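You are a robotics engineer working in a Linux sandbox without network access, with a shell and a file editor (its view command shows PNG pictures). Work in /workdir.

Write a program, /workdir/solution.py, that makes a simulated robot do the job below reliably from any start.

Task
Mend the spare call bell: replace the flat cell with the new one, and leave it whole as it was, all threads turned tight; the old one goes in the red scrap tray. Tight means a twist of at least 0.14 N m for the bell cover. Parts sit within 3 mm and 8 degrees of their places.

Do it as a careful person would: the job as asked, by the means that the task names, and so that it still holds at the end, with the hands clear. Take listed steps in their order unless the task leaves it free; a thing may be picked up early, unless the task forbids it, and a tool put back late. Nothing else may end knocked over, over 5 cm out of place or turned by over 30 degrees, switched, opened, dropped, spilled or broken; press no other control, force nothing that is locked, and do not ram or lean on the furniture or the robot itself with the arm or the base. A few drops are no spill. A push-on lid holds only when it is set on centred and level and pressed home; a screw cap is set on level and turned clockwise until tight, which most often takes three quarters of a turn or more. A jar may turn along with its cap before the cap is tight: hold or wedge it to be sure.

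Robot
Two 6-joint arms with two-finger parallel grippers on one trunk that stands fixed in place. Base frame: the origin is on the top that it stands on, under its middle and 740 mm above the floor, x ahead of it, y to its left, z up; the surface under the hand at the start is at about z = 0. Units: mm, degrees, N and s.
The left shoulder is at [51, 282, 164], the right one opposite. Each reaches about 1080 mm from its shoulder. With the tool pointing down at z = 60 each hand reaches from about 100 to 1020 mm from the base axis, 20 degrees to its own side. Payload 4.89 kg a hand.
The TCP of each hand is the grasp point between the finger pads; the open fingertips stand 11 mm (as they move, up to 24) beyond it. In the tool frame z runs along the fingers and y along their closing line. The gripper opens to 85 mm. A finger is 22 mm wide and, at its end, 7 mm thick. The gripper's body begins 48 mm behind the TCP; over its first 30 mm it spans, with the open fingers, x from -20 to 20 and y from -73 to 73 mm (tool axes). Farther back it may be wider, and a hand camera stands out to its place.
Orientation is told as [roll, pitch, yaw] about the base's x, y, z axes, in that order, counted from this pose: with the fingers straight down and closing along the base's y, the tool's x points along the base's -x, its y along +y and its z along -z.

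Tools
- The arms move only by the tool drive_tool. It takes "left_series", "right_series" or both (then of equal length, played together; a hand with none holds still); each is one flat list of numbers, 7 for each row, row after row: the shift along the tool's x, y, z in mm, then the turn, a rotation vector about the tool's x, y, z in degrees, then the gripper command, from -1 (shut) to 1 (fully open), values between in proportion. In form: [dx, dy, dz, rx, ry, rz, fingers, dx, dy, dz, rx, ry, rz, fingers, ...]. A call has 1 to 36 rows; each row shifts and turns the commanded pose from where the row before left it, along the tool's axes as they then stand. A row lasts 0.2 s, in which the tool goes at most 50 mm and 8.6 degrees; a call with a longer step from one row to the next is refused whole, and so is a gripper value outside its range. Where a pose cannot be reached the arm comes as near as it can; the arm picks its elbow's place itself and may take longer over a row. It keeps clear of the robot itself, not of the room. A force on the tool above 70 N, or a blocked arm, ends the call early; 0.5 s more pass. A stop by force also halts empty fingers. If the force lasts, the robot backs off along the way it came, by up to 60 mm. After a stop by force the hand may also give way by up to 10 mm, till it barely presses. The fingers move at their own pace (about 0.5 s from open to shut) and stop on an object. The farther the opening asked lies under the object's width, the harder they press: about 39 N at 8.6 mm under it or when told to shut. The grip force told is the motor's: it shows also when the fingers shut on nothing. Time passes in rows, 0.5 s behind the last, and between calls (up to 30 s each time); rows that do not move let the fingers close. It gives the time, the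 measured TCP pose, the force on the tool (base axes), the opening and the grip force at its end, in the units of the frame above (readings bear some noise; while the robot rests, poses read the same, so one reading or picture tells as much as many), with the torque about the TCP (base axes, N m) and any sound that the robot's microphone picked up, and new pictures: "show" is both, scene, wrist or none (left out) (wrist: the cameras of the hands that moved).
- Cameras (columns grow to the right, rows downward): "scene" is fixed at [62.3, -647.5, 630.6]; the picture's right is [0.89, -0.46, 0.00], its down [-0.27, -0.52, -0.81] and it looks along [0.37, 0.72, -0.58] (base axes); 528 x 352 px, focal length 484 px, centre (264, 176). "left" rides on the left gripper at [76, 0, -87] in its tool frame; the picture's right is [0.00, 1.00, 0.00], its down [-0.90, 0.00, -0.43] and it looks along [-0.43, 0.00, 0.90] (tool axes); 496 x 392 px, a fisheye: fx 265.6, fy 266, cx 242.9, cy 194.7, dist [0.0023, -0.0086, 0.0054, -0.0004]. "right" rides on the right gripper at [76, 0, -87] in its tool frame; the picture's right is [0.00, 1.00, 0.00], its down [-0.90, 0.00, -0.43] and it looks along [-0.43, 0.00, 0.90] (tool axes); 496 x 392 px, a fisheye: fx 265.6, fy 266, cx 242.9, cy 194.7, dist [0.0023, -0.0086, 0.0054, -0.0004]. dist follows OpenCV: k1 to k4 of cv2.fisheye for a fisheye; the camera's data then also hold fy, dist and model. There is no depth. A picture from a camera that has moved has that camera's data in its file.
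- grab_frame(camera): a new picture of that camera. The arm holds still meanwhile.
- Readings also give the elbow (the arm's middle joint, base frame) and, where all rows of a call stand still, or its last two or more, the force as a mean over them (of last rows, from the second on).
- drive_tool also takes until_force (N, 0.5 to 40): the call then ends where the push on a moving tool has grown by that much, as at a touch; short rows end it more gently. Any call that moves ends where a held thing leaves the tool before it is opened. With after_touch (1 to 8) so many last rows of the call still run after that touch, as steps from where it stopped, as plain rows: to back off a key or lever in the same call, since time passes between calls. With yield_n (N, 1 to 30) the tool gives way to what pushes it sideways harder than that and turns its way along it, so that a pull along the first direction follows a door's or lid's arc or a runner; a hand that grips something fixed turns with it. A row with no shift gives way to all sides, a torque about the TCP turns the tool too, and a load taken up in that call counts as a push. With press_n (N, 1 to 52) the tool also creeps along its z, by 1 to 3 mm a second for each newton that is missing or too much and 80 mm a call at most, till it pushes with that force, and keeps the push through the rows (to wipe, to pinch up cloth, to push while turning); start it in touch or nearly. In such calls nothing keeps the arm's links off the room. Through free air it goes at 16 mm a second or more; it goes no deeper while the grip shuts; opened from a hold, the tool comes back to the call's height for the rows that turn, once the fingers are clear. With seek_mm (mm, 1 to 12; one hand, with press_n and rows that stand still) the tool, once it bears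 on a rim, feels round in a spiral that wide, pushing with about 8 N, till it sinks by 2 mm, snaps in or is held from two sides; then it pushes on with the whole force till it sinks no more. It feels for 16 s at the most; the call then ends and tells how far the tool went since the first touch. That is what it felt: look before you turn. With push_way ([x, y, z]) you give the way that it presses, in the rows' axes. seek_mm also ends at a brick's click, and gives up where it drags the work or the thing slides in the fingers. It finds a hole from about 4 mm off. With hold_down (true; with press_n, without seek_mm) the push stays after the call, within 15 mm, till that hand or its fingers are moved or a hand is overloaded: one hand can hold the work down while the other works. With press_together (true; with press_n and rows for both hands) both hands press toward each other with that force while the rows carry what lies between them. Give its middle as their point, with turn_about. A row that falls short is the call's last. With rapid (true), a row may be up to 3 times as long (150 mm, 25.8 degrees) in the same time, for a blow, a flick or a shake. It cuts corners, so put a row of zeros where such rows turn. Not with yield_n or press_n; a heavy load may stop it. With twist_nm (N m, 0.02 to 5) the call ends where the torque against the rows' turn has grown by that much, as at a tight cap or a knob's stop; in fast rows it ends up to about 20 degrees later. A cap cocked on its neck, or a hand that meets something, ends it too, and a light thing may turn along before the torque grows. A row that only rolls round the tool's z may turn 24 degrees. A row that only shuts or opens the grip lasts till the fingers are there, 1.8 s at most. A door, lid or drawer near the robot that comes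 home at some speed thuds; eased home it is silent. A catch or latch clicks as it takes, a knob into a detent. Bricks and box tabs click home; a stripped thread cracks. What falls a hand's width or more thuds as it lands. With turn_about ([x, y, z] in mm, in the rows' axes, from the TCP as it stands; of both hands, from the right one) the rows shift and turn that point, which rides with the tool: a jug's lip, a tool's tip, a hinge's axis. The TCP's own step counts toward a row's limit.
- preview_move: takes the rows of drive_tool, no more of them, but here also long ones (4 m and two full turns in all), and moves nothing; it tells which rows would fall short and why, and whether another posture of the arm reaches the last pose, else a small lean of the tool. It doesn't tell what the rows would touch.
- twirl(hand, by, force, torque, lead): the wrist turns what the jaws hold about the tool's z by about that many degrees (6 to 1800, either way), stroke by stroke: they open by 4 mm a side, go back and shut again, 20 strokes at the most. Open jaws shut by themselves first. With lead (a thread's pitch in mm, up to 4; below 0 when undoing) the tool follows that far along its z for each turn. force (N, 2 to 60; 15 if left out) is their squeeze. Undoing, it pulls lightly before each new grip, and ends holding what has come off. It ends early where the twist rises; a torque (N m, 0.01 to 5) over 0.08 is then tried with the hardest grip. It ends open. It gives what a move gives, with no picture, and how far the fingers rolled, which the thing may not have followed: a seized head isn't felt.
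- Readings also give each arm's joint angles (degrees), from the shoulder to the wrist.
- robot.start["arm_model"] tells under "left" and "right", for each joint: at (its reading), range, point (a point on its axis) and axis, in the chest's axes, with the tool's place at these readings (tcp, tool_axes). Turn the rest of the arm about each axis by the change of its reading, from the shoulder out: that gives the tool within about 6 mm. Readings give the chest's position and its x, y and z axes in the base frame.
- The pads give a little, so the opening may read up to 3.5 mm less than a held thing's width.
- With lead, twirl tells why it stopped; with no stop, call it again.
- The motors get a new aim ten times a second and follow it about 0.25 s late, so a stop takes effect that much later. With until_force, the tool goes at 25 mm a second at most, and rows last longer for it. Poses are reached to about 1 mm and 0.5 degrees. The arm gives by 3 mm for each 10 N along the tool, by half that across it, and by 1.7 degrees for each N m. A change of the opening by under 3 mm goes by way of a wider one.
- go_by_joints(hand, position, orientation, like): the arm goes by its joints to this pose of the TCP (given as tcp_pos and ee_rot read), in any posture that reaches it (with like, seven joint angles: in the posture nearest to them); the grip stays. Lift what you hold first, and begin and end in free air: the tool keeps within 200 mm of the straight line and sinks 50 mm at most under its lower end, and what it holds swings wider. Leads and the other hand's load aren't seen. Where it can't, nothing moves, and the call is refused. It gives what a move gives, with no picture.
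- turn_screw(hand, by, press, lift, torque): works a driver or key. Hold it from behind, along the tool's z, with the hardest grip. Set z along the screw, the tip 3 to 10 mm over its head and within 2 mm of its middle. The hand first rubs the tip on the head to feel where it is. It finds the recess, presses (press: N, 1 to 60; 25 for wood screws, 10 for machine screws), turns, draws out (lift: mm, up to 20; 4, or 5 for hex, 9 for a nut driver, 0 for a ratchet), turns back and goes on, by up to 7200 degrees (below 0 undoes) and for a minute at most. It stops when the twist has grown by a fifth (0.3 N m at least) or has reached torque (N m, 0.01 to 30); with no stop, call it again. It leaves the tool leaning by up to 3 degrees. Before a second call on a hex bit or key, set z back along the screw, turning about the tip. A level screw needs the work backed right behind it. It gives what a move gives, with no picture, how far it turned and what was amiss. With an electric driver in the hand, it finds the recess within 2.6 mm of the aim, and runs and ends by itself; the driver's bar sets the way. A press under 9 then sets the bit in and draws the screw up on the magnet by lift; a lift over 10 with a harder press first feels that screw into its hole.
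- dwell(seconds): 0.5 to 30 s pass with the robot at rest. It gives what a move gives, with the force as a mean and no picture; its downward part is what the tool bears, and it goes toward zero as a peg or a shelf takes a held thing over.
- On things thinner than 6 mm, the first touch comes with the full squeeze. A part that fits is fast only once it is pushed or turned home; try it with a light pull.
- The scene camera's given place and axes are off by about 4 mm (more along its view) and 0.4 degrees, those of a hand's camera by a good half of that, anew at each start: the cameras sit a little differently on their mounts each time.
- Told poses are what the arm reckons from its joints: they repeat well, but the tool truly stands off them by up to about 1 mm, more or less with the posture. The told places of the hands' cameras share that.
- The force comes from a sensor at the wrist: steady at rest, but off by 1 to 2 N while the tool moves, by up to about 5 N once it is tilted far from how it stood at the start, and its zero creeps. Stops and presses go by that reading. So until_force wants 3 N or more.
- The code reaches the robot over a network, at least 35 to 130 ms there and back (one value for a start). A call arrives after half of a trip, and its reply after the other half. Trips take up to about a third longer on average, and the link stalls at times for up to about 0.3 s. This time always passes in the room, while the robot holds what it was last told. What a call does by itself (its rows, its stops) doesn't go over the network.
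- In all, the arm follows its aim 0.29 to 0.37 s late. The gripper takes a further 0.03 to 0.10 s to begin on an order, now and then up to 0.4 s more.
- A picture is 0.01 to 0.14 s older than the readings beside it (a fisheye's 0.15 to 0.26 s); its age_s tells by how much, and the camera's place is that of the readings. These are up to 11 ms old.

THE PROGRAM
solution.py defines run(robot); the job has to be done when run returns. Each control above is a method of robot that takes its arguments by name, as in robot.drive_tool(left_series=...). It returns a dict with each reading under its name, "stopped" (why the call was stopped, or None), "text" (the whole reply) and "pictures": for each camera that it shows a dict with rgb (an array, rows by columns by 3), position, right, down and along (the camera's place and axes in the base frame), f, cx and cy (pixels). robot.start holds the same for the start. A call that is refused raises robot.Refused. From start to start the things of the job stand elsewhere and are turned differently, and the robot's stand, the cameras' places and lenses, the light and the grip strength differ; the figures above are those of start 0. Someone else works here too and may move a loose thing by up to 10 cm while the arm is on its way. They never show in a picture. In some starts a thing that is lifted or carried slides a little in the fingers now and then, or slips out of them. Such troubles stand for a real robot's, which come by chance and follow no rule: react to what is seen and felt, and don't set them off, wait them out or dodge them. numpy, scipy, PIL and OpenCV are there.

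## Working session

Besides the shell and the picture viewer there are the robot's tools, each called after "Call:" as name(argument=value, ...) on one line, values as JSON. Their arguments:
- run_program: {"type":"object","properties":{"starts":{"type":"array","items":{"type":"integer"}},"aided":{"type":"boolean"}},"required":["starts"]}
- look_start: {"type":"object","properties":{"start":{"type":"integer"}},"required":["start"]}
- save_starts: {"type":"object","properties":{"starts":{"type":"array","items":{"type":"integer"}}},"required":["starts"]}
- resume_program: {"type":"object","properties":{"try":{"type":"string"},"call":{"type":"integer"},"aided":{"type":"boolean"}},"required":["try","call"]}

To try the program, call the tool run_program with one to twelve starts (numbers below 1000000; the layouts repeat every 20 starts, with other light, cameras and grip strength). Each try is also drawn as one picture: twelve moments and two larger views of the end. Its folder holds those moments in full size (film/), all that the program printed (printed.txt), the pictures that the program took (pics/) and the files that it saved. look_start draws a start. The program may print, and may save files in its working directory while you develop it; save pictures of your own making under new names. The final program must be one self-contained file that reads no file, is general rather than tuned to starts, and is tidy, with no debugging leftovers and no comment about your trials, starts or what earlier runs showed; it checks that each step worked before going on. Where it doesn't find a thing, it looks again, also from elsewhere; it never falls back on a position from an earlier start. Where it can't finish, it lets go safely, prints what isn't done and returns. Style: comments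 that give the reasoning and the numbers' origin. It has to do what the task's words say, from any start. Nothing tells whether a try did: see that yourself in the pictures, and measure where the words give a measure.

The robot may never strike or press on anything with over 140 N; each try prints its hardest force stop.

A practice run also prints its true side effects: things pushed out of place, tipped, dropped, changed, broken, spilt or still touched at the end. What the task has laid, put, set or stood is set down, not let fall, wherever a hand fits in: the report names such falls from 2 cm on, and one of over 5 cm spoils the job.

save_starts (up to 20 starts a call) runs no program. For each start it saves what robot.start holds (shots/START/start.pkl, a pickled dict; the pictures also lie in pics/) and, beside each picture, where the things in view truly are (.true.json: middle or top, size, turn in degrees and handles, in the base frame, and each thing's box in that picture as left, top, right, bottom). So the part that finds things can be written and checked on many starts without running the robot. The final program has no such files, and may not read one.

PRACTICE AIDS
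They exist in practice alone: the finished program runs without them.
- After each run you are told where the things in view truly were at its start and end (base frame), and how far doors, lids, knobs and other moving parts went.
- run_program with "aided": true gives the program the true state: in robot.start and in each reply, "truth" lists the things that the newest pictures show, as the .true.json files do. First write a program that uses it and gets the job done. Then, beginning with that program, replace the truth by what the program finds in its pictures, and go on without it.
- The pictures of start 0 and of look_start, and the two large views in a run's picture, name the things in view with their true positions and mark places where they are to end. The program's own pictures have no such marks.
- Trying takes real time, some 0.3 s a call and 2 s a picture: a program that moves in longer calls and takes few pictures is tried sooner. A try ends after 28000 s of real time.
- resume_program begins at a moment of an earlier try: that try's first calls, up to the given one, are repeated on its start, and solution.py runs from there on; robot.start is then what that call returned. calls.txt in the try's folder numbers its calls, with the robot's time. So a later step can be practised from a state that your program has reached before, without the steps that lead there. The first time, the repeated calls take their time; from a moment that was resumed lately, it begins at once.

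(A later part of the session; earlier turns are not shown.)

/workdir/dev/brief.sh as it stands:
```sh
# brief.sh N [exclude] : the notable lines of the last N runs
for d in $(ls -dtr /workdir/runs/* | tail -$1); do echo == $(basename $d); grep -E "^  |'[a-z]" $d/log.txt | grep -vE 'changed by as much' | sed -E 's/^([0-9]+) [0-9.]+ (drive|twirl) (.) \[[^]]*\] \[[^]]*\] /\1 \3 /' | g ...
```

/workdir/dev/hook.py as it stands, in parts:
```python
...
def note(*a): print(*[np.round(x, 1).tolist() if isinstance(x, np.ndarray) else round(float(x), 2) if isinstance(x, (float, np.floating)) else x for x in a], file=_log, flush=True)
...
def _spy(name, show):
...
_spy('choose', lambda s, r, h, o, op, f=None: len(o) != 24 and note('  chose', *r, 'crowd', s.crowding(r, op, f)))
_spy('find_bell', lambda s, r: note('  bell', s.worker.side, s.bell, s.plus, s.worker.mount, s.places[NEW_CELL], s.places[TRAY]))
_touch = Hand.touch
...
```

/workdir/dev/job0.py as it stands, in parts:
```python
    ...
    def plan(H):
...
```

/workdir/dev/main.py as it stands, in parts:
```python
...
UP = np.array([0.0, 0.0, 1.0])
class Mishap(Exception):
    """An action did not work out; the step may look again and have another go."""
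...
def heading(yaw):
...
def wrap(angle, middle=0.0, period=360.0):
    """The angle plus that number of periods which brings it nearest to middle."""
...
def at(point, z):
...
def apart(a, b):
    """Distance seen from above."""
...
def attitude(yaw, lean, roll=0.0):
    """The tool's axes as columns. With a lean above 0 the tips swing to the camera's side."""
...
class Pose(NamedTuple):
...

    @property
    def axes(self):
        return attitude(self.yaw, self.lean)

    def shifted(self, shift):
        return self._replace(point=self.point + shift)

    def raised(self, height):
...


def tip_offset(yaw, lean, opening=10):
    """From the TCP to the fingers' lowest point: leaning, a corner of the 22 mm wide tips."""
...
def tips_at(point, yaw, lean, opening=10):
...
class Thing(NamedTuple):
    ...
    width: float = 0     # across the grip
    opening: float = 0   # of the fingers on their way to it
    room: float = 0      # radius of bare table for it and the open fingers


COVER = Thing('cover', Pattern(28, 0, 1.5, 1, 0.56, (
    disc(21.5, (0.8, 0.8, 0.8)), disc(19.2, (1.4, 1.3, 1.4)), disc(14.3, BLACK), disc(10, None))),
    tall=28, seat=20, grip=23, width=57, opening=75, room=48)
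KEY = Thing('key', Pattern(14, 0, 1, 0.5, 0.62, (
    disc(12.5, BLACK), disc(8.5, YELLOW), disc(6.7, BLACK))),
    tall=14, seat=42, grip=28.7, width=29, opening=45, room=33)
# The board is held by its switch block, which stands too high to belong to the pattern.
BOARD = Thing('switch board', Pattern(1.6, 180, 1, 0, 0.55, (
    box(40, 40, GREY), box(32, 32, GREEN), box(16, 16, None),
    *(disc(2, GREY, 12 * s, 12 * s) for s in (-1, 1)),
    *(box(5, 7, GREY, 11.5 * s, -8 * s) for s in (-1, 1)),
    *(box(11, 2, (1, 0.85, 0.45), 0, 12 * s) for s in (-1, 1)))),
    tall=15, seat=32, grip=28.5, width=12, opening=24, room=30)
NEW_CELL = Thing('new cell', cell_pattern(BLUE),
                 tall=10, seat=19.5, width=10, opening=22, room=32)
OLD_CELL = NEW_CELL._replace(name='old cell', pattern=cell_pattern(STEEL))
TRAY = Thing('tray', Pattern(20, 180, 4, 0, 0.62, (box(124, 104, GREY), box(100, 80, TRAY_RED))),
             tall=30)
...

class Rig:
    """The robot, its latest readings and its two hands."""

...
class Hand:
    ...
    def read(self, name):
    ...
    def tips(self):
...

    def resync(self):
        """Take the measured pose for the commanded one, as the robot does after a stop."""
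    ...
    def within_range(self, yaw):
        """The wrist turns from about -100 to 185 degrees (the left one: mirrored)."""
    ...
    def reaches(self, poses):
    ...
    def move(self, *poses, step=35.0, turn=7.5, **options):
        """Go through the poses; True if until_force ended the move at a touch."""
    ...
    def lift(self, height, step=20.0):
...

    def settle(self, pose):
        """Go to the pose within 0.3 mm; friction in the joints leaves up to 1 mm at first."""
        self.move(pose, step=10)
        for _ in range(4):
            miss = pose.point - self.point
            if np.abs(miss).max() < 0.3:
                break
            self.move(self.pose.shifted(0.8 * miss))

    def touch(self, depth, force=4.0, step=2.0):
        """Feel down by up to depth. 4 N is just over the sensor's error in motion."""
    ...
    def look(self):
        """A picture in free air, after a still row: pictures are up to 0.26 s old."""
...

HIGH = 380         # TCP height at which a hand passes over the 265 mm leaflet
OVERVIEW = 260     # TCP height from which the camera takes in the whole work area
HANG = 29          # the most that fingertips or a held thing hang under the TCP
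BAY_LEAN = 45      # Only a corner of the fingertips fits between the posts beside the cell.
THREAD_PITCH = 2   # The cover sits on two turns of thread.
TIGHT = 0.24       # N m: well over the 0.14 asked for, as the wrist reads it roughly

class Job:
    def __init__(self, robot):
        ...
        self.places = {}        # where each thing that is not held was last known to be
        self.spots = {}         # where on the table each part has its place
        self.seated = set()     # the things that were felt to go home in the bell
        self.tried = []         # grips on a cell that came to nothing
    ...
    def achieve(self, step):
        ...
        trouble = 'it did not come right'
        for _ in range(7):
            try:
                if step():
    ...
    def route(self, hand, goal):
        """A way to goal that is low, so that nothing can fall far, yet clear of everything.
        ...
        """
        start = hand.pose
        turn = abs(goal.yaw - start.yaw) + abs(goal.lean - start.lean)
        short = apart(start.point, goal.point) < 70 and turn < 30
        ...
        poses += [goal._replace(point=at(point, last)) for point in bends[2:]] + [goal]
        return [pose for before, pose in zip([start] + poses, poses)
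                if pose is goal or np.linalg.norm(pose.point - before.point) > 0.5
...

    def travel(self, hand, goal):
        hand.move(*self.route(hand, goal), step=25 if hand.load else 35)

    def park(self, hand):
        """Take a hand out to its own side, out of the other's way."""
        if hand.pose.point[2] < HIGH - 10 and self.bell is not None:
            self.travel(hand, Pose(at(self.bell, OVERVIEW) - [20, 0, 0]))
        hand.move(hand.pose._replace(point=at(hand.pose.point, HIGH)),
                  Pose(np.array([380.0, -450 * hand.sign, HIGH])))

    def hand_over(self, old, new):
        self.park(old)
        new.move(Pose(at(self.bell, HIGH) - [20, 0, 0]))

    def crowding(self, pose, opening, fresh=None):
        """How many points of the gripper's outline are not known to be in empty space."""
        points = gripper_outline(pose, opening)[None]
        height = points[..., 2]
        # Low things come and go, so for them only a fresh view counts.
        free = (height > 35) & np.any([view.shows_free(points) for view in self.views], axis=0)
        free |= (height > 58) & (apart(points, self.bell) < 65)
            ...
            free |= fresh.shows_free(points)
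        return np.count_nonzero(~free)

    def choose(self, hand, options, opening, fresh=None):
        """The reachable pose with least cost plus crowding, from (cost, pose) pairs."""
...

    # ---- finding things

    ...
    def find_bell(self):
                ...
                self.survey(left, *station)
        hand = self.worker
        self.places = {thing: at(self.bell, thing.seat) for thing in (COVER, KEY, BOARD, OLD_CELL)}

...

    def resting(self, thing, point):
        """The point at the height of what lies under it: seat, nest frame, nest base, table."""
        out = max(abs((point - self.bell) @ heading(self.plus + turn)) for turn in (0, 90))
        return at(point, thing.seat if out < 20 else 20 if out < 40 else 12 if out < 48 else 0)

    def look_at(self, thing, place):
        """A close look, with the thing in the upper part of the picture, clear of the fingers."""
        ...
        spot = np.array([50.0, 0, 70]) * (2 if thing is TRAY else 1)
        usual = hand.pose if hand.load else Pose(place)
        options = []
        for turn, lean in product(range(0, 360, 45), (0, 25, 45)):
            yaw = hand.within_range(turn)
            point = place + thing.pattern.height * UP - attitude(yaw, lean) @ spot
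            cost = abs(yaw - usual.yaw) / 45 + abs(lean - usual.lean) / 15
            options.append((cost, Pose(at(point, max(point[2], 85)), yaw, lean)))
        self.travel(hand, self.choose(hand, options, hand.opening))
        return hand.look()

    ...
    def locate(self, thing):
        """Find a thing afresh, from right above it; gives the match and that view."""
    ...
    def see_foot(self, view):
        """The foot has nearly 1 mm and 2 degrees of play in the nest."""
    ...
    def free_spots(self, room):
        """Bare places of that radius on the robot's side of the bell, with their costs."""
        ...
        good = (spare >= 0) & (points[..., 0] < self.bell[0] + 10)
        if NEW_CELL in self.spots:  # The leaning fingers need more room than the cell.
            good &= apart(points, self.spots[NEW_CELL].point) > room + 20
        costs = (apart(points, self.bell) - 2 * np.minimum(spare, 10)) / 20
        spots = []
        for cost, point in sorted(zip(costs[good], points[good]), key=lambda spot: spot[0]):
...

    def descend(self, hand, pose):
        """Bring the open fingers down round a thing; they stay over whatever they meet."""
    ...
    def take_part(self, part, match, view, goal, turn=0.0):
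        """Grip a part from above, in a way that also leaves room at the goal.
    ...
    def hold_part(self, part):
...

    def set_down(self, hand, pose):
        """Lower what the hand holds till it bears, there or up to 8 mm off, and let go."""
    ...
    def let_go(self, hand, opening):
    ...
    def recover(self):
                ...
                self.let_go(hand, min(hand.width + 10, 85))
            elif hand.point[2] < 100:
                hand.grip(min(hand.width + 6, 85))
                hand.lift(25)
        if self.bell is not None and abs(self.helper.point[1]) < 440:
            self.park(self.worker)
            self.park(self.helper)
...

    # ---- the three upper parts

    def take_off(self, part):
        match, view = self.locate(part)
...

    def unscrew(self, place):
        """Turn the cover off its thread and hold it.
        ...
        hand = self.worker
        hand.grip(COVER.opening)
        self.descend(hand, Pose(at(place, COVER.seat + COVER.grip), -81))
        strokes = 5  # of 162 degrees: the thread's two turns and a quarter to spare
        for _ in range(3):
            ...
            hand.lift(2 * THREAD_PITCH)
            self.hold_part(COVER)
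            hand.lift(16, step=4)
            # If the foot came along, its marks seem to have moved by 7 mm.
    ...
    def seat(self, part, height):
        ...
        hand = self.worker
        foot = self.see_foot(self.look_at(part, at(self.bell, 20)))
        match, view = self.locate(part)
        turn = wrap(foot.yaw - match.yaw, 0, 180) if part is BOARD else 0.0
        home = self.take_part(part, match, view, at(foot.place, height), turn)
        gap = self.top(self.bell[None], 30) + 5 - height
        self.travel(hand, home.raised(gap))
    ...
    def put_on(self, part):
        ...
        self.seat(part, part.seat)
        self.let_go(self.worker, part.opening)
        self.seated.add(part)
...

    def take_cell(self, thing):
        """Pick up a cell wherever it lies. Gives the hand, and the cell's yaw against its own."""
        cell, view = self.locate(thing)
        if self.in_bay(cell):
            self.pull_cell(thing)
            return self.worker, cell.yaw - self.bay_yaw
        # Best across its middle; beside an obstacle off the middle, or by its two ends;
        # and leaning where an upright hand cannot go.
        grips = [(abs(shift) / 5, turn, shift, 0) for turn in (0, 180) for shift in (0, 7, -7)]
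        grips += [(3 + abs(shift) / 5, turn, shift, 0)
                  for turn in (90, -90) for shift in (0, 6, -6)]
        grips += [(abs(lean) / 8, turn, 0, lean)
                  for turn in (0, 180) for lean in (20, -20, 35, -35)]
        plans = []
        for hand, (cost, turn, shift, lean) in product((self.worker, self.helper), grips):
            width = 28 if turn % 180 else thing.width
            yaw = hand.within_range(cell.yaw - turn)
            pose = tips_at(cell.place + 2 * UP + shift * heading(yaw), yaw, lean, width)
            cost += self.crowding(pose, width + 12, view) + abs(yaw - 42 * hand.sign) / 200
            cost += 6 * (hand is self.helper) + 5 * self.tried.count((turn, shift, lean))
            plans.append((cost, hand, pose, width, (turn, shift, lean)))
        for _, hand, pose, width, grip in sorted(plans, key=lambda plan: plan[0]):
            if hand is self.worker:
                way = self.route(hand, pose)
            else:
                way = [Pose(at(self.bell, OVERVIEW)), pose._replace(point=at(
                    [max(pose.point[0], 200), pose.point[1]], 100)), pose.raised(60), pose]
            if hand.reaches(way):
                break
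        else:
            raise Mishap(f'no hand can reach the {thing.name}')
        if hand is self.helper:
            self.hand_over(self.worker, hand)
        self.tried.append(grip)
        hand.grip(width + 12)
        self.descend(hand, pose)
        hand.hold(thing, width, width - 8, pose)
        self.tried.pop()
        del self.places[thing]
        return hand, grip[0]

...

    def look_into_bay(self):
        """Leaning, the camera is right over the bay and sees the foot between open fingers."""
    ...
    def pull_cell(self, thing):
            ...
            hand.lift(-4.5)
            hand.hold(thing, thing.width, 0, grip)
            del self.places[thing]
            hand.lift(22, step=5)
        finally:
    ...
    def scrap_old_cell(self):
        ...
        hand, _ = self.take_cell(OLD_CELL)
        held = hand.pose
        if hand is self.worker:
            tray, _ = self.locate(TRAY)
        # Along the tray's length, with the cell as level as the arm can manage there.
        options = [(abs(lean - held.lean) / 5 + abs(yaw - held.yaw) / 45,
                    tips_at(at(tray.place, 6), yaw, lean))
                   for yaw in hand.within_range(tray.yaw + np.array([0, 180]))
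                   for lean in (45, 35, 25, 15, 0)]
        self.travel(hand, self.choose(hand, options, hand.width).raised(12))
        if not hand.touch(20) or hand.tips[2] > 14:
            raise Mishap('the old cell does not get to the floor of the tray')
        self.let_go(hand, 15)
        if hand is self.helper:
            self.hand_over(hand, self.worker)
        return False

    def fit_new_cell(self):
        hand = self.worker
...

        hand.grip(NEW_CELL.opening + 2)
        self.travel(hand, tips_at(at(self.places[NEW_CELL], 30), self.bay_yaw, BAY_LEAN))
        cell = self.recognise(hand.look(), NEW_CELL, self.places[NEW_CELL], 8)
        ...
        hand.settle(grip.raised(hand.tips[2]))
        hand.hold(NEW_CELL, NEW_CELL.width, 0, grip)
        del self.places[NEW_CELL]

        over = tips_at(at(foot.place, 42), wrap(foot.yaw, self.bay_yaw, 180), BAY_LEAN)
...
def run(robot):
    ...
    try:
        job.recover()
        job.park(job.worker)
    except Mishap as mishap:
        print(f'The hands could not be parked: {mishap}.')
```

View /workdir/m1.png

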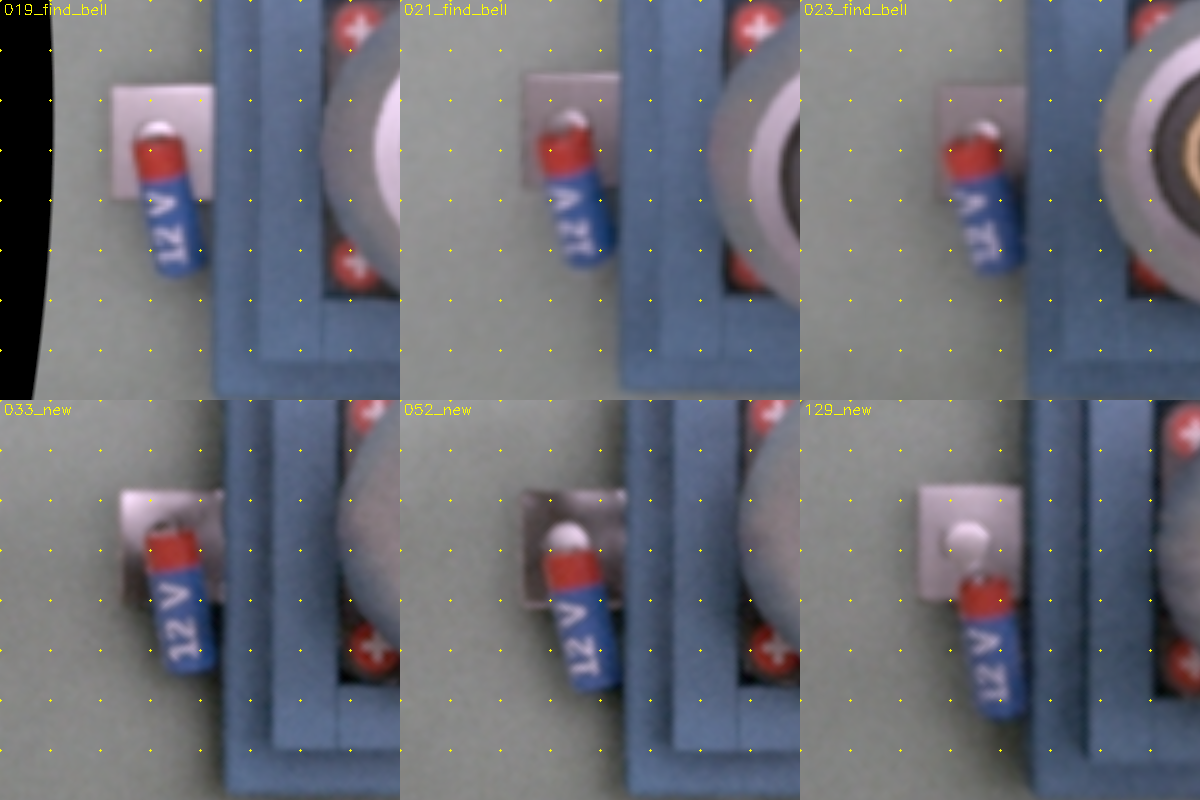

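View /workdir/m2.png

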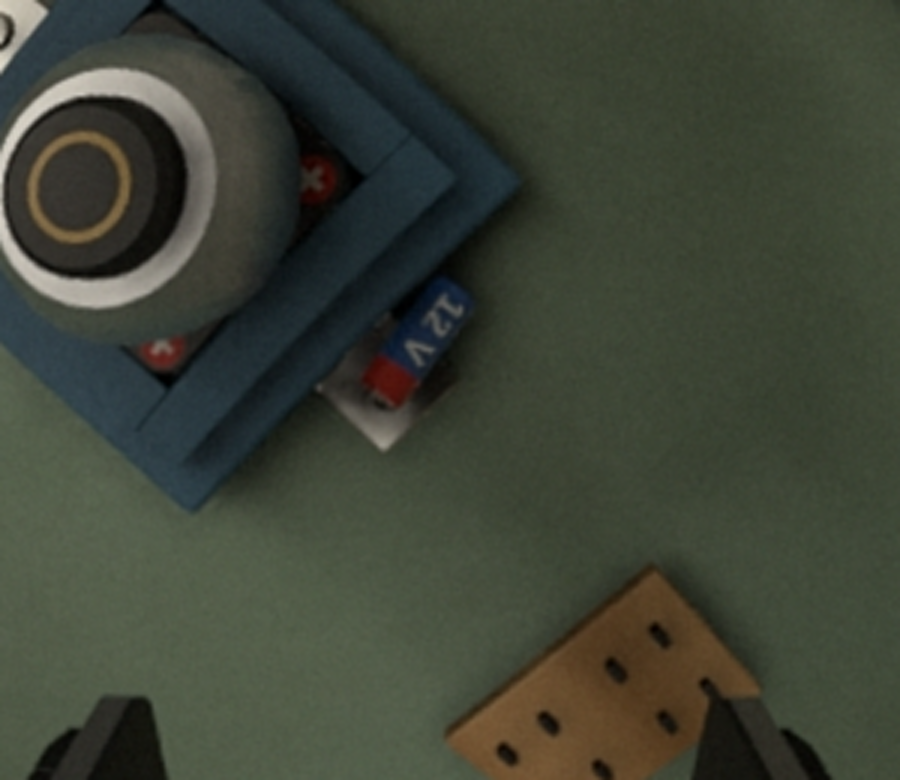

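```bash
cd /workdir && cat > dev/exp.py <<'EOF'

def run(robot):
    job = Job(robot); hand = job.worker
    job.park(job.helper)
    rng = np.random.default_rng(1)
    res = {}
    for i in range(6):
        pose = Pose(np.array([rng.uniform(200, 330), rng.uniform(-90, 90), 120.0]), *((0, 0), (-90, 45))[i % 2])
        for name, back in (('old', None), ('up', [0, 0, 4]), ('diag', [2, 2, 4]), ('diag2', [1.5, -1.5, 3])):
            hand.move(pose.shifted(rng.uniform(-30, 30, 3)))
            if back is None: hand.settle(pose); m0 = np.zeros(3)
            else:
                hand.move(pose.shifted(back), pose, step=10)
                m0 = pose.point - hand.point
                aim = pose.shifted(m0)
                hand.move(aim.shifted(back), aim, step=10)
            m1 = pose.point - hand.point
            hand.lift(-8, step=2)
            m2 = pose.point - 8 * UP - hand.point
            print(i, name, np.round(m0, 1), np.round(m1, 1), np.round(m2, 1), np.round(hand.read('ee_rot'), 1))
            res.setdefault(name, []).append([np.linalg.norm(m1[:2]), np.linalg.norm(m2[:2])])
    for k, v in res.items(): print(k, np.round(np.mean(v, 0), 2), np.round(np.max(v, 0), 2))
EOF
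cat dev/main.py dev/exp.py > solution.py
```

```text
(no output)
```

Call:
run_program(starts=[0], aided=true)

```text
start 0: the program ran to its end; ended at 153 s after 111 calls; force stops 0; side effects: none; picture: runs/026_start0/film.png
truly, at the start (base frame, mm): bell key middle [255.0, 0.0, 49.0], turned -90.0 degrees; new cell middle [297.0, -100.0, 5.0], turned -45.0 degrees; bell cover middle [255.0, 0.0, 34.0], turned -90.0 degrees; red scrap tray top [235.0, 200.0, 4.0], turned -90.0 degrees; bell leaflet middle [502.0, -70.0, 133.0], turned -71.0 degrees; scrap tray middle [235.0, 200.0, 15.0], turned -90.0 degrees
truly, at the end (base frame, mm): bell key middle [255.0, 0.0, 49.0], turned -90.0 degrees; new cell middle [297.0, -100.0, 5.0], turned -45.0 degrees; bell cover middle [255.0, 0.0, 34.0], turned -90.0 degrees; red scrap tray top [235.0, 200.0, 4.0], turned -90.0 degrees; bell foot middle [255.0, 0.0, 24.0], turned -90.0 degrees; cell rest middle [235.0, -160.0, 5.0], turned -90.0 degrees; scrap tray middle [235.0, 200.0, 15.0], turned -90.0 degrees; bell leaflet middle [502.0, -70.0, 133.0], turned -71.0 degrees
0 old [0. 0. 0.] [ 0.2  0.1 -0.2] [0.  0.4 0. ] [0. 0. 0.]
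0 up [-0.4 -0.3 -1.1] [0.  0.5 0. ] [0.  1.1 0.2] [0. 0. 0.]
0 diag [-0.3 -0.3 -1.4] [-0.1 -0.1  0.7] [-0.1  0.1  0.6] [0. 0. 0.]
0 diag2 [-0.5 -0.  -0.7] [ 0.4 -0.2 -0.1] [ 0.7 -0.2  0.1] [0. 0. 0.]
1 old [0. 0. 0.] [ 0.6 -0.4  0.3] [ 0.2 -0.4 -0.2] [ -0.2  45.  -90. ]
1 up [-0.1 -0.6 -0.5] [-0.5  0.9 -0.1] [-0.4  0.6 -0.4] [ -0.1  45.  -90. ]
1 diag [ 0.  -0.8 -1.4] [-0.5  0.7  0.1] [-0.6  0.9 -0.2] [ -0.1  45.  -90. ]
1 diag2 [ 0.2 -0.6 -1.6] [-0.4  0.8  0.8] [-0.8  0.1  0.6] [ -0.2  45.  -90. ]
2 old [0. 0. 0.] [ 0.2 -0.   0.1] [-0.1 -0.   0.2] [ 0.  -0.1 -0.1]
2 up [-0.4 -0.2 -0.6] [ 0.2  0.5 -0.8] [-0.   0.8 -0.8] [ 0.1 -0.1 -0.1]
2 diag [-0.2 -0.2 -0.8] [-0.  -0.  -0.5] [ 0.1  0.2 -0.1] [ 0.  -0.1 -0.1]
2 diag2 [-0.2 -0.3 -1.6] [0.3 0.6 0.5] [-0.   0.8  0.4] [ 0.1 -0.1 -0.1]
3 old [0. 0. 0.] [-0.3 -0.8  0.2] [-0.6 -0.8 -0.3] [  0.2  44.9 -90. ]
3 up [ 0.7 -0.1 -0.9] [-0.3  0.2 -0.9] [-0.5  0.1 -1. ] [  0.2  44.9 -90. ]
3 diag [ 0.2 -0.4 -1.6] [0.4 0.3 0.2] [-0.1  0.4 -0.8] [  0.2  44.9 -90. ]
3 diag2 [ 0.2 -0.1 -1.8] [ 0.3  0.1 -0.4] [-0.1 -0.2 -0.7] [  0.2  44.9 -90. ]
4 old [0. 0. 0.] [-0.5 -0.4  0.5] [-0.6 -0.5  0.4] [0.2 0.1 0. ]
4 up [ 0.1  0.2 -2.5] [-0.2  0.1  0. ] [-0.1 -0.1  1. ] [0.2 0.1 0. ]
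4 diag [-0.3 -0.2 -2.4] [-0.3  0.   0.5] [-0.1  0.2  0.2] [0.2 0.1 0. ]
4 diag2 [ 0.1 -0.2 -2.2] [-0.   0.4  0. ] [ 0.1  0.  -0.1] [0.2 0.1 0. ]
5 old [0. 0. 0.] [ 0.2  0.3 -0.2] [ 0.5  0.4 -0.3] [  0.   45.  -90.1]
5 up [-0.1  0.4 -2.7] [0.1 0.3 0.1] [0.2 0.6 0.2] [  0.   45.1 -90.1]
5 diag [-0.1  0.5 -2.2] [ 0.9 -0.1 -0.1] [0.4 0.2 0. ] [  0.   45.1 -90.1]
5 diag2 [-0.2  1.  -2.5] [ 0.5 -0.6  0.7] [ 0.4 -0.5  0. ] [  0.   45.1 -90.1]
old [0.5  0.55] [0.84 1.  ]
up [0.5  0.65] [1.05 1.08]
diag [0.45 0.42] [0.88 1.1 ]
diag2 [0.59 0.55] [0.91 0.8 ]
```

```bash
cd /workdir && python3 - <<'EOF'
p='/workdir/dev/main.py'; s=open(p).read()
def rep(a,b):
    global s
    assert s.count(a)==1,(s.count(a),a)
    s=s.replace(a,b)
def between(a,b,new):
    global s
    i=s.index(a); j=s.index(b,i); s=s[:i]+new+s[j:]
between("    def settle(self","    def touch(self",'''    def settle(self, pose):
        """Go to the pose within half a millimetre; sticking joints leave twice that at first."""
        self.move(pose, step=10)
        for _ in range(8):
            miss = pose.point - self.point
            if apart(pose.point, self.point) < 0.5 and abs(miss[2]) < 0.7:
                break
            self.move(self.pose.shifted(0.7 * miss))

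''')
rep('''    def resync(self):''','''    @property
    def parked(self):
        return abs(self.pose.point[1]) > PARKED - 10

    def resync(self):''')
rep('''class Rig:''','''HIGH = 380         # TCP height at which a hand passes over the 265 mm leaflet
PARKED = 450       # how far out to its side a hand waits, clear of the other


class Rig:''')
rep('''HIGH = 380         # TCP height at which a hand passes over the 265 mm leaflet
OVERVIEW''','''OVERVIEW''')
rep('''        self.spots = {}         # where on the table each part has its place
''','''        self.ready = None       # where the new cell is laid ready
''')
rep("for _ in range(7):\n            try:","for _ in range(10):\n            try:")
rep('''        start = hand.pose
        turn = abs''','''        start = Pose(at(self.bell, HIGH) - [20, 0, 0]) if hand.parked else hand.pose
        turn = abs''')
rep("zip([start] + poses, poses)","zip([hand.pose] + poses, poses)")
between("    def travel(self","    def crowding(self",'''    def travel(self, hand, goal):
        for other in self.rig.hands:
            if other is not hand and not other.parked:
                self.park(other)
        hand.move(*self.route(hand, goal), step=25 if hand.load else 35)

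    def park(self, hand):
        """Take a hand out to its own side, out of the other's way."""
        if hand.pose.point[2] < HIGH - 10 and self.bell is not None:
            hand.move(*self.route(hand, Pose(at(self.bell, OVERVIEW) - [20, 0, 0])))
        hand.move(hand.pose._replace(point=at(hand.pose.point, HIGH)),
                  Pose(np.array([380.0, -PARKED * hand.sign, HIGH])))

    def ground(self, points):
        """The height of what is fixed there: the nest's frame, its base, or the table."""
        sides = np.array([heading(self.plus), heading(self.plus + 90)])
        out = np.abs((points - self.bell) @ sides.T).max(axis=-1)
        return np.select([out < 40, out < 48], [20, 12], 0)

''')
rep('''        """How many points of the gripper's outline are not known to be in empty space."""''',
'''        """Count the points of the gripper's outline that are not known to be in empty space.

        Those that are known to be in the nest count fivefold.
        """''')
rep("        return np.count_nonzero(~free)\n","        return np.count_nonzero(~free) + 4 * np.count_nonzero(height < self.ground(points))\n")
between("    def choose(self","    # ---- finding things",'''    def choose(self, hands, options, opening, fresh=None):
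        """Of (cost, pose) pairs that these hands reach, that of least cost plus crowding."""
        ranked = sorted(options, key=lambda o: o[0] + self.crowding(o[1], opening, fresh))
        for _, pose in ranked:
            if all(hand.reaches(self.route(hand, pose)) for hand in hands):
                return pose
        raise Mishap('no place within reach will do')

''')
between("    def resting(self","    def look_at(self",'''    def resting(self, thing, point):
        """The point at the height of what a thing would lie on there."""
        return at(point, thing.seat if apart(point, self.bell) < 20 else self.ground(point))

''')
between("        usual = hand.pose if","        return hand.look()",'''        options = []
        for turn, lean in product(range(0, 360, 45), (0, 25, 45)):
            yaw = hand.within_range(turn)
            point = place + thing.pattern.height * UP - attitude(yaw, lean) @ spot
            cost = abs(yaw) / 45 + lean / 15
            options.append((cost, Pose(at(point, max(point[2], 85)), yaw, lean)))
        self.travel(hand, self.choose([hand], options, hand.opening))
''')
rep('''        if NEW_CELL in self.spots:  # The leaning fingers need more room than the cell.
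            good &= apart(points, self.spots[NEW_CELL].point) > room + 20
        costs = (apart(points, self.bell) - 2 * np.minimum(spare, 10)) / 20
''','''        if self.ready is not None:  # The leaning fingers need more room than the cell.
            good &= apart(points, self.ready) > room + 20
        # Near the bell, not cramped, and not far over on the other hand's side.
        across = np.maximum(points[..., 1] * self.worker.sign - 100, 0)
        costs = (apart(points, self.bell) - 2 * np.minimum(spare, 10) + across) / 20
''')
between("    def descend(self","    def set_down(self",'''    def plan_grip(self, thing, grips, view):
        """The best of these grips, and its hand; the helper fetches what the worker cannot."""
        plans = []
        for hand, grip in product((self.worker, self.helper), grips):
            pose = grip.pose._replace(yaw=hand.within_range(grip.pose.yaw))
            cost = grip.cost + self.crowding(pose, grip.width + thing.slack, view)
            cost += 8 * (hand is self.helper) + abs(pose.yaw - 42 * hand.sign) / 200
            plans.append((hand, grip._replace(cost=cost, pose=pose)))
        for hand, grip in sorted(plans, key=lambda plan: plan[1].cost):
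            if hand.reaches(self.route(hand, grip.pose)):
                return hand, grip
        raise Mishap(f'no hand can reach the {thing.name}')

    def descend(self, hand, pose, opening):
        """Bring the open fingers down round a thing; they stay over whatever they meet."""
        hand.grip(opening)
        self.travel(hand, pose.raised(25))
        if hand.touch(25, step=4):
            hand.lift(1.5)
        else:
            hand.settle(pose)

    def hold(self, hand, thing, width, refuge, squeeze=6):
        """Shut on a thing; 6 mm under its width gives some 27 N, short of the full 39 N."""
        hand.hold(thing, width, width - squeeze, refuge)
        self.seated.discard(thing)
        del self.places[thing]

    def take(self, hand, thing, grip, refuge):
        self.descend(hand, grip.pose, grip.width + thing.slack)
        self.hold(hand, thing, grip.width, refuge)

''')
between("            elif hand.point[2] < 100:","    # ---- the three upper",'''            elif hand.point[2] < 100:
                hand.grip(min(hand.width + 6, 85))
                hand.move(hand.pose.shifted(-35 * hand.pose.axes[:, 2]))

''')
between("    def take_off(self","    def unscrew(self",'''    def part_grip(self, part, match, view, turn=0.0):
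        """A grip from above that, turned by that much, also leaves room at the bell."""
        first, step = (match.yaw, 90) if part is BOARD else (0, 45)
        grips = []
        for yaw in first + np.arange(0, 360, step):
            seated = Pose(at(self.bell, part.seat + part.grip), wrap(yaw + turn))
            cost = abs(seated.yaw) / 15 + self.crowding(seated, part.width + part.slack)
            grips.append(Grip(cost, Pose(match.place + part.grip * UP, yaw), part.width))
        return self.plan_grip(part, grips, view)

    def set_aside(self, part):
        """Move a part, unturned, to a free spot that the worker can reach."""
        spots, fresh = self.free_spots(part.room)
        match, view = self.locate(part)
        hand, grip = self.part_grip(part, match, view)
        options = [(cost, grip.pose._replace(point=at(point, part.grip))) for cost, point in spots]
        spot = self.choose({hand, self.worker}, options, part.width + part.slack, fresh)
        if part is COVER and apart(match.place, self.bell) < 4:
            self.unscrew(match.place, spot)
        else:
            self.take(hand, part, grip, spot)
        self.set_down(hand, spot)

    def take_off(self, part):
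        if apart(self.locate(part)[0].place, self.bell) > 70:
            return True
        self.set_aside(part)
        return False

''')
rep("    def unscrew(self, place):","    def unscrew(self, place, refuge):")
rep('''        hand.grip(COVER.opening)
        self.descend(hand, Pose(at(place, COVER.seat + COVER.grip), -81))
''','''        self.descend(hand, Pose(at(place, COVER.seat + COVER.grip), -81), COVER.width + COVER.slack)
''')
rep("            self.hold_part(COVER)\n","            self.hold(hand, COVER, COVER.width, refuge)\n")
rep('''        hand = self.worker
        foot = self.see_foot(self.look_at(part, at(self.bell, 20)))''','''        foot = self.see_foot(self.look_at(part, at(self.bell, 20)))''')
rep('''        home = self.take_part(part, match, view, at(foot.place, height), turn)
''','''        hand, grip = self.part_grip(part, match, view, turn)
        if hand is self.helper or match.place[2] > 0:
            self.set_aside(part)
            raise Mishap(f'the {part.name} did not lie where it could be taken exactly')
        self.take(hand, part, grip, grip.pose)
        home = Pose(at(foot.place, height + part.grip), grip.pose.yaw + turn)
''')
rep("self.let_go(self.worker, part.opening)","self.let_go(self.worker, part.width + part.slack)")
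rep('''        hand.grip(COVER.opening)
        hand.lift(40)''','''        hand.grip(COVER.width + COVER.slack)
        hand.lift(40)''')
between("    def take_cell(self","    def look_into_bay(self",'''    def take_cell(self, thing):
        """Pick up a cell wherever it lies. Gives the hand, and the cell's yaw against its own."""
        cell, view = self.locate(thing)
        if self.in_bay(cell):
            self.pull_cell(thing)
            return self.worker, cell.yaw - self.bay_yaw
        # Best across its middle; beside an obstacle off the middle, or by its two ends,
        # even a little askew; and leaning where an upright hand cannot go.
        ways = [*product((0, 180), (0, 7, -7), [0]),
                *product((90, -90, 80, -80, 100, -100), (0, 7, -7), [0]),
                *product((0, 180), [0], (20, -20, 35, -35))]
        grips = []
        for turn, shift, lean in ways:
            yaw, width = cell.yaw - turn, CELL_LENGTH if turn % 180 else thing.width
            pose = tips_at(cell.place + 2 * UP + shift * heading(yaw), yaw, lean, width)
            cost = 3 * (width == CELL_LENGTH) + (abs(wrap(turn, 0, 90)) + abs(shift) + abs(lean)) / 8
            cost += 4 * sum(abs(wrap(yaw - other.yaw, 0, 180)) < 5
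                            and apart(pose.point, other.point) < 5 for other in self.tried)
            grips.append(Grip(cost, pose, width))
        hand, grip = self.plan_grip(thing, grips, view)
        self.tried.append(grip.pose)
        self.take(hand, thing, grip, grip.pose)
        self.tried.pop()
        return hand, cell.yaw - grip.pose.yaw

    def lies_ready(self, cell):
        return (self.ready is not None and apart(cell.place, self.ready) < 12
                and abs(wrap(cell.yaw - self.plus)) < 15)

    def lay_cell_ready(self):
        """Lay the new cell where the leaning hand can take it just as it must go into the bay."""
        if self.lies_ready(self.locate(NEW_CELL)[0]):
            return True
        self.ready = None
        spots, fresh = self.free_spots(NEW_CELL.room)
        options = [(cost, tips_at(at(point, 3), self.bay_yaw, BAY_LEAN)) for cost, point in spots]
        pose = self.choose([self.worker], options, NEW_CELL.width + NEW_CELL.slack, fresh)
        self.ready = at(pose.point + tip_offset(pose.yaw, pose.lean), 2)
        hand, twist = self.take_cell(NEW_CELL)
        # Where the wrist cannot turn it all the way, the next round does the rest.
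        options = [(100 * abs(off), tips_at(self.ready, hand.within_range(self.plus - twist + off),
                                            round(hand.pose.lean), hand.width))
                   for off in range(-150, 181, 30)]
        self.set_down(hand, self.choose([hand], options, hand.width))
        return False

''')
rep('''            hand.hold(thing, thing.width, 0, grip)
            del self.places[thing]
''','''            self.hold(hand, thing, thing.width, grip, squeeze=10)
''')
between("        held = hand.pose\n","    def fit_new_cell",'''        # Along the tray's length, with the cell as level as the arm can manage there.
        options = [(abs(lean - hand.pose.lean) / 5 + abs(yaw - hand.pose.yaw) / 45,
                    tips_at(at(tray.place, 6), yaw, lean))
                   for yaw in hand.within_range(tray.yaw + np.array([0, 180]))
                   for lean in (45, 35, 25, 15, 0)]
        # Feel the way from over the rim, in case the tray has been moved meanwhile.
        self.travel(hand, self.choose([hand], options, hand.width).raised(TRAY.tall + 5))
        if not hand.touch(TRAY.tall + 15, step=4) or hand.tips[2] > 14:
            raise Mishap('the old cell does not get to the floor of the tray')
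        self.let_go(hand, hand.load_width + 5)
        return False

''')
rep("        hand.grip(NEW_CELL.opening + 2)\n","        hand.grip(24)\n")
rep('''        hand.hold(NEW_CELL, NEW_CELL.width, 0, grip)
        del self.places[NEW_CELL]
''','''        self.hold(hand, NEW_CELL, NEW_CELL.width, grip, squeeze=10)
''')
rep("    opening: float = 0   # of the fingers on their way to it\n","    slack: float = 0     # how much wider the fingers open on their way to it\n")
rep("width=57, opening=75","width=57, slack=18"); rep("width=29, opening=45","width=29, slack=16"); rep("width=12, opening=24","width=12, slack=12"); rep("width=10, opening=22","width=10, slack=12")
rep('''class Job:''','''class Grip(NamedTuple):
    cost: float
    pose: Pose
    width: float


class Job:''')
rep("THREAD_PITCH = 2 ","CELL_LENGTH = 28\nTHREAD_PITCH = 2 ")
rep('''        job.recover()
        job.park(job.worker)
''','''        job.recover()
        for hand in (job.helper, job.worker):
            job.park(hand)
''')
open(p,'w').write(s)
p='/workdir/dev/hook.py'; s=open(p).read()
rep("_spy('find_bell'","_spy('plan_grip', lambda s, r, t, g, v: note('  grip', r[0].side, t.name, r[1].cost, *r[1].pose, r[1].width))\n_spy('find_bell'")
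open(p,'w').write(s)
EOF
awk 'length>100{print FILENAME": "FNR}' dev/main.py; grep -n "\.opening\|hand_over\|spots\[" dev/main.py; cat dev/main.py dev/hook.py > solution.py; python3 -c "import ast;ast.parse(open('solution.py').read())"
```

```text
dev/main.py: 942
349:        self.opening = 85.0
395:                rows.append([*axes.T @ (pose.point - point), *rotation, self.opening / 42.5 - 1])
454:        self.opening = opening
670:        self.travel(hand, self.choose([hand], options, hand.opening))
995:        helper.opening = 48
```

Call:
run_program(starts=[41,52], aided=true)

```text
start 41: the program ran to its end; ended at 624 s after 337 calls; force stops 0; side effects: none; picture: runs/027_start41/film.png
truly, at the start (base frame, mm): bell key middle [255.0, -100.0, 49.0], turned -90.0 degrees; new cell middle [389.0, -158.0, 5.0], turned 157.0 degrees; bell cover middle [255.0, -100.0, 34.0], turned -90.0 degrees; red scrap tray top [235.0, 100.0, 4.0], turned -90.0 degrees; bell leaflet middle [556.0, -163.0, 133.0], turned -91.0 degrees; cell rest middle [235.0, -260.0, 5.0], turned -90.0 degrees; scrap tray middle [235.0, 100.0, 15.0], turned -90.0 degrees; bell foot middle [255.0, -100.0, 24.0], turned -90.0 degrees
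truly, at the end (base frame, mm): bell key middle [255.0, -100.0, 49.0], turned -87.0 degrees; bell cover middle [255.0, -100.0, 34.0], turned -89.0 degrees; flat cell middle [236.0, 99.0, 9.0], turned 85.0 degrees; red scrap tray top [235.0, 100.0, 4.0], turned -90.0 degrees; cell rest middle [235.0, -260.0, 5.0], turned -90.0 degrees; bell leaflet middle [556.0, -163.0, 133.0], turned -91.0 degrees
mishap 186 the old cell slipped from the fingers
The bell has its new cell and is closed tight; the old cell is in the tray.

start 52: the program ran to its end; ended at 455 s after 217 calls; force stops 0; side effects: none; picture: runs/027_start52/film.png
truly, at the start (base frame, mm): bell key middle [305.0, -50.0, 49.0], turned -90.0 degrees; new cell middle [316.0, -109.0, 9.0], turned -172.0 degrees; bell cover middle [305.0, -50.0, 34.0], turned -90.0 degrees; red scrap tray top [285.0, 150.0, 4.0], turned -90.0 degrees; bell leaflet middle [551.0, -88.0, 133.0], turned -83.0 degrees; scrap tray middle [285.0, 150.0, 15.0], turned -90.0 degrees; cell rest middle [285.0, -210.0, 5.0], turned -90.0 degrees; bell foot middle [305.0, -50.0, 24.0], turned -90.0 degrees
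truly, at the end (base frame, mm): bell key middle [305.0, -50.0, 49.0], turned -90.0 degrees; new cell middle [207.0, -48.0, 5.0], turned -91.0 degrees; bell cover middle [305.0, -50.0, 34.0], turned -90.0 degrees; red scrap tray top [285.0, 150.0, 4.0], turned -90.0 degrees
mishap 70 the cover is not to be found
mishap 86 the cover is not to be found
mishap 102 the cover is not to be found
mishap 118 the cover is not to be found
mishap 134 the cover is not to be found
mishap 150 the cover is not to be found
mishap 166 the cover is not to be found
mishap 182 the cover is not to be found
mishap 198 the cover is not to be found
mishap 214 the cover is not to be found
mishap 214 the cover is not to be found
Could not take the cover off: the cover is not to be found.
Not done: take the cover off; take the key off; take the switch board off; put the old cell in the tray; fit the new cell; put the switch board back; put the key back; screw the cover tight.
```

```bash
cd /workdir; bash dev/brief.sh 2 "    no |see foot" | awk '/== 027_start41/{f=1} /== put the old/{g=1} /== 027_start52/{h=1} f&&g&&!h' | cut -c1-130; bash dev/brief.sh 1 "    no " | head -32 | cut -c1-150
```

```text
== 027_start41
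  == find the bell
  bell left [255.6, -99.7, 0.0] 270.0 [3.7, 0.7, 3.5, 0.2, -0.1, -0.1] [391.0, -158.0, 0.0] [234.1, 96.2, 0.0]
  == lay the new cell ready
  see new cell 0.9 [390.3, -157.5, 0.0] 156.89
  chose [159.6, -90.2, 28.1] 90.0 45 crowd 0
  see new cell 0.9 [390.3, -157.5, 0.0] 156.89
  grip left new cell 4.09 [390.3, -157.5, 26.5] -23.11 0 10
  chose [159.6, -99.7, 26.5] 90.0 0 crowd 16
  touch l new cell tips [159.7, -99.2, 1.6] tcp 26.1
  == lay the new cell ready
    T new cell [159.0, -101.0, 5.0] -90.0 6
  see new cell 0.9 [159.1, -100.3, 0.0] -89.78
  == take the cover off
  see cover 0.68 [255.6, -99.8, 20.0] 0.0
  see cover 0.69 [255.4, -99.8, 20.0] 0.0
  grip left cover 23.21 [255.4, -99.8, 43.0] 0.0 0.0 57
  chose [175.6, -3.7, 23.0] 0.0 0.0 crowd 1
    T bell cover [255.0, -100.0, 54.0] -1.0 0
  touch l cover tips [175.7, -3.4, 3.6] tcp 23.4
  == take the cover off
    T bell cover [176.0, -3.0, 14.0] -91.0 0
  see cover 0.81 [175.7, -2.8, 0.0] 0.0
  == take the key off
  see key 0.85 [255.8, -100.0, 42.0] 0.0
  see key 0.84 [255.8, -100.0, 42.0] 0.0
  grip left key 4.21 [255.8, -100.0, 70.7] 0.0 0.0 29
  chose [107.6, -87.7, 28.7] 0.0 0.0 crowd 0
  touch l key tips [107.3, -87.3, 5.5] tcp 29.2
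  == take the key off
    T bell key [106.0, -87.0, 7.0] -88.0 0
  see key 0.84 [107.2, -86.9, 0.0] 0.0
```

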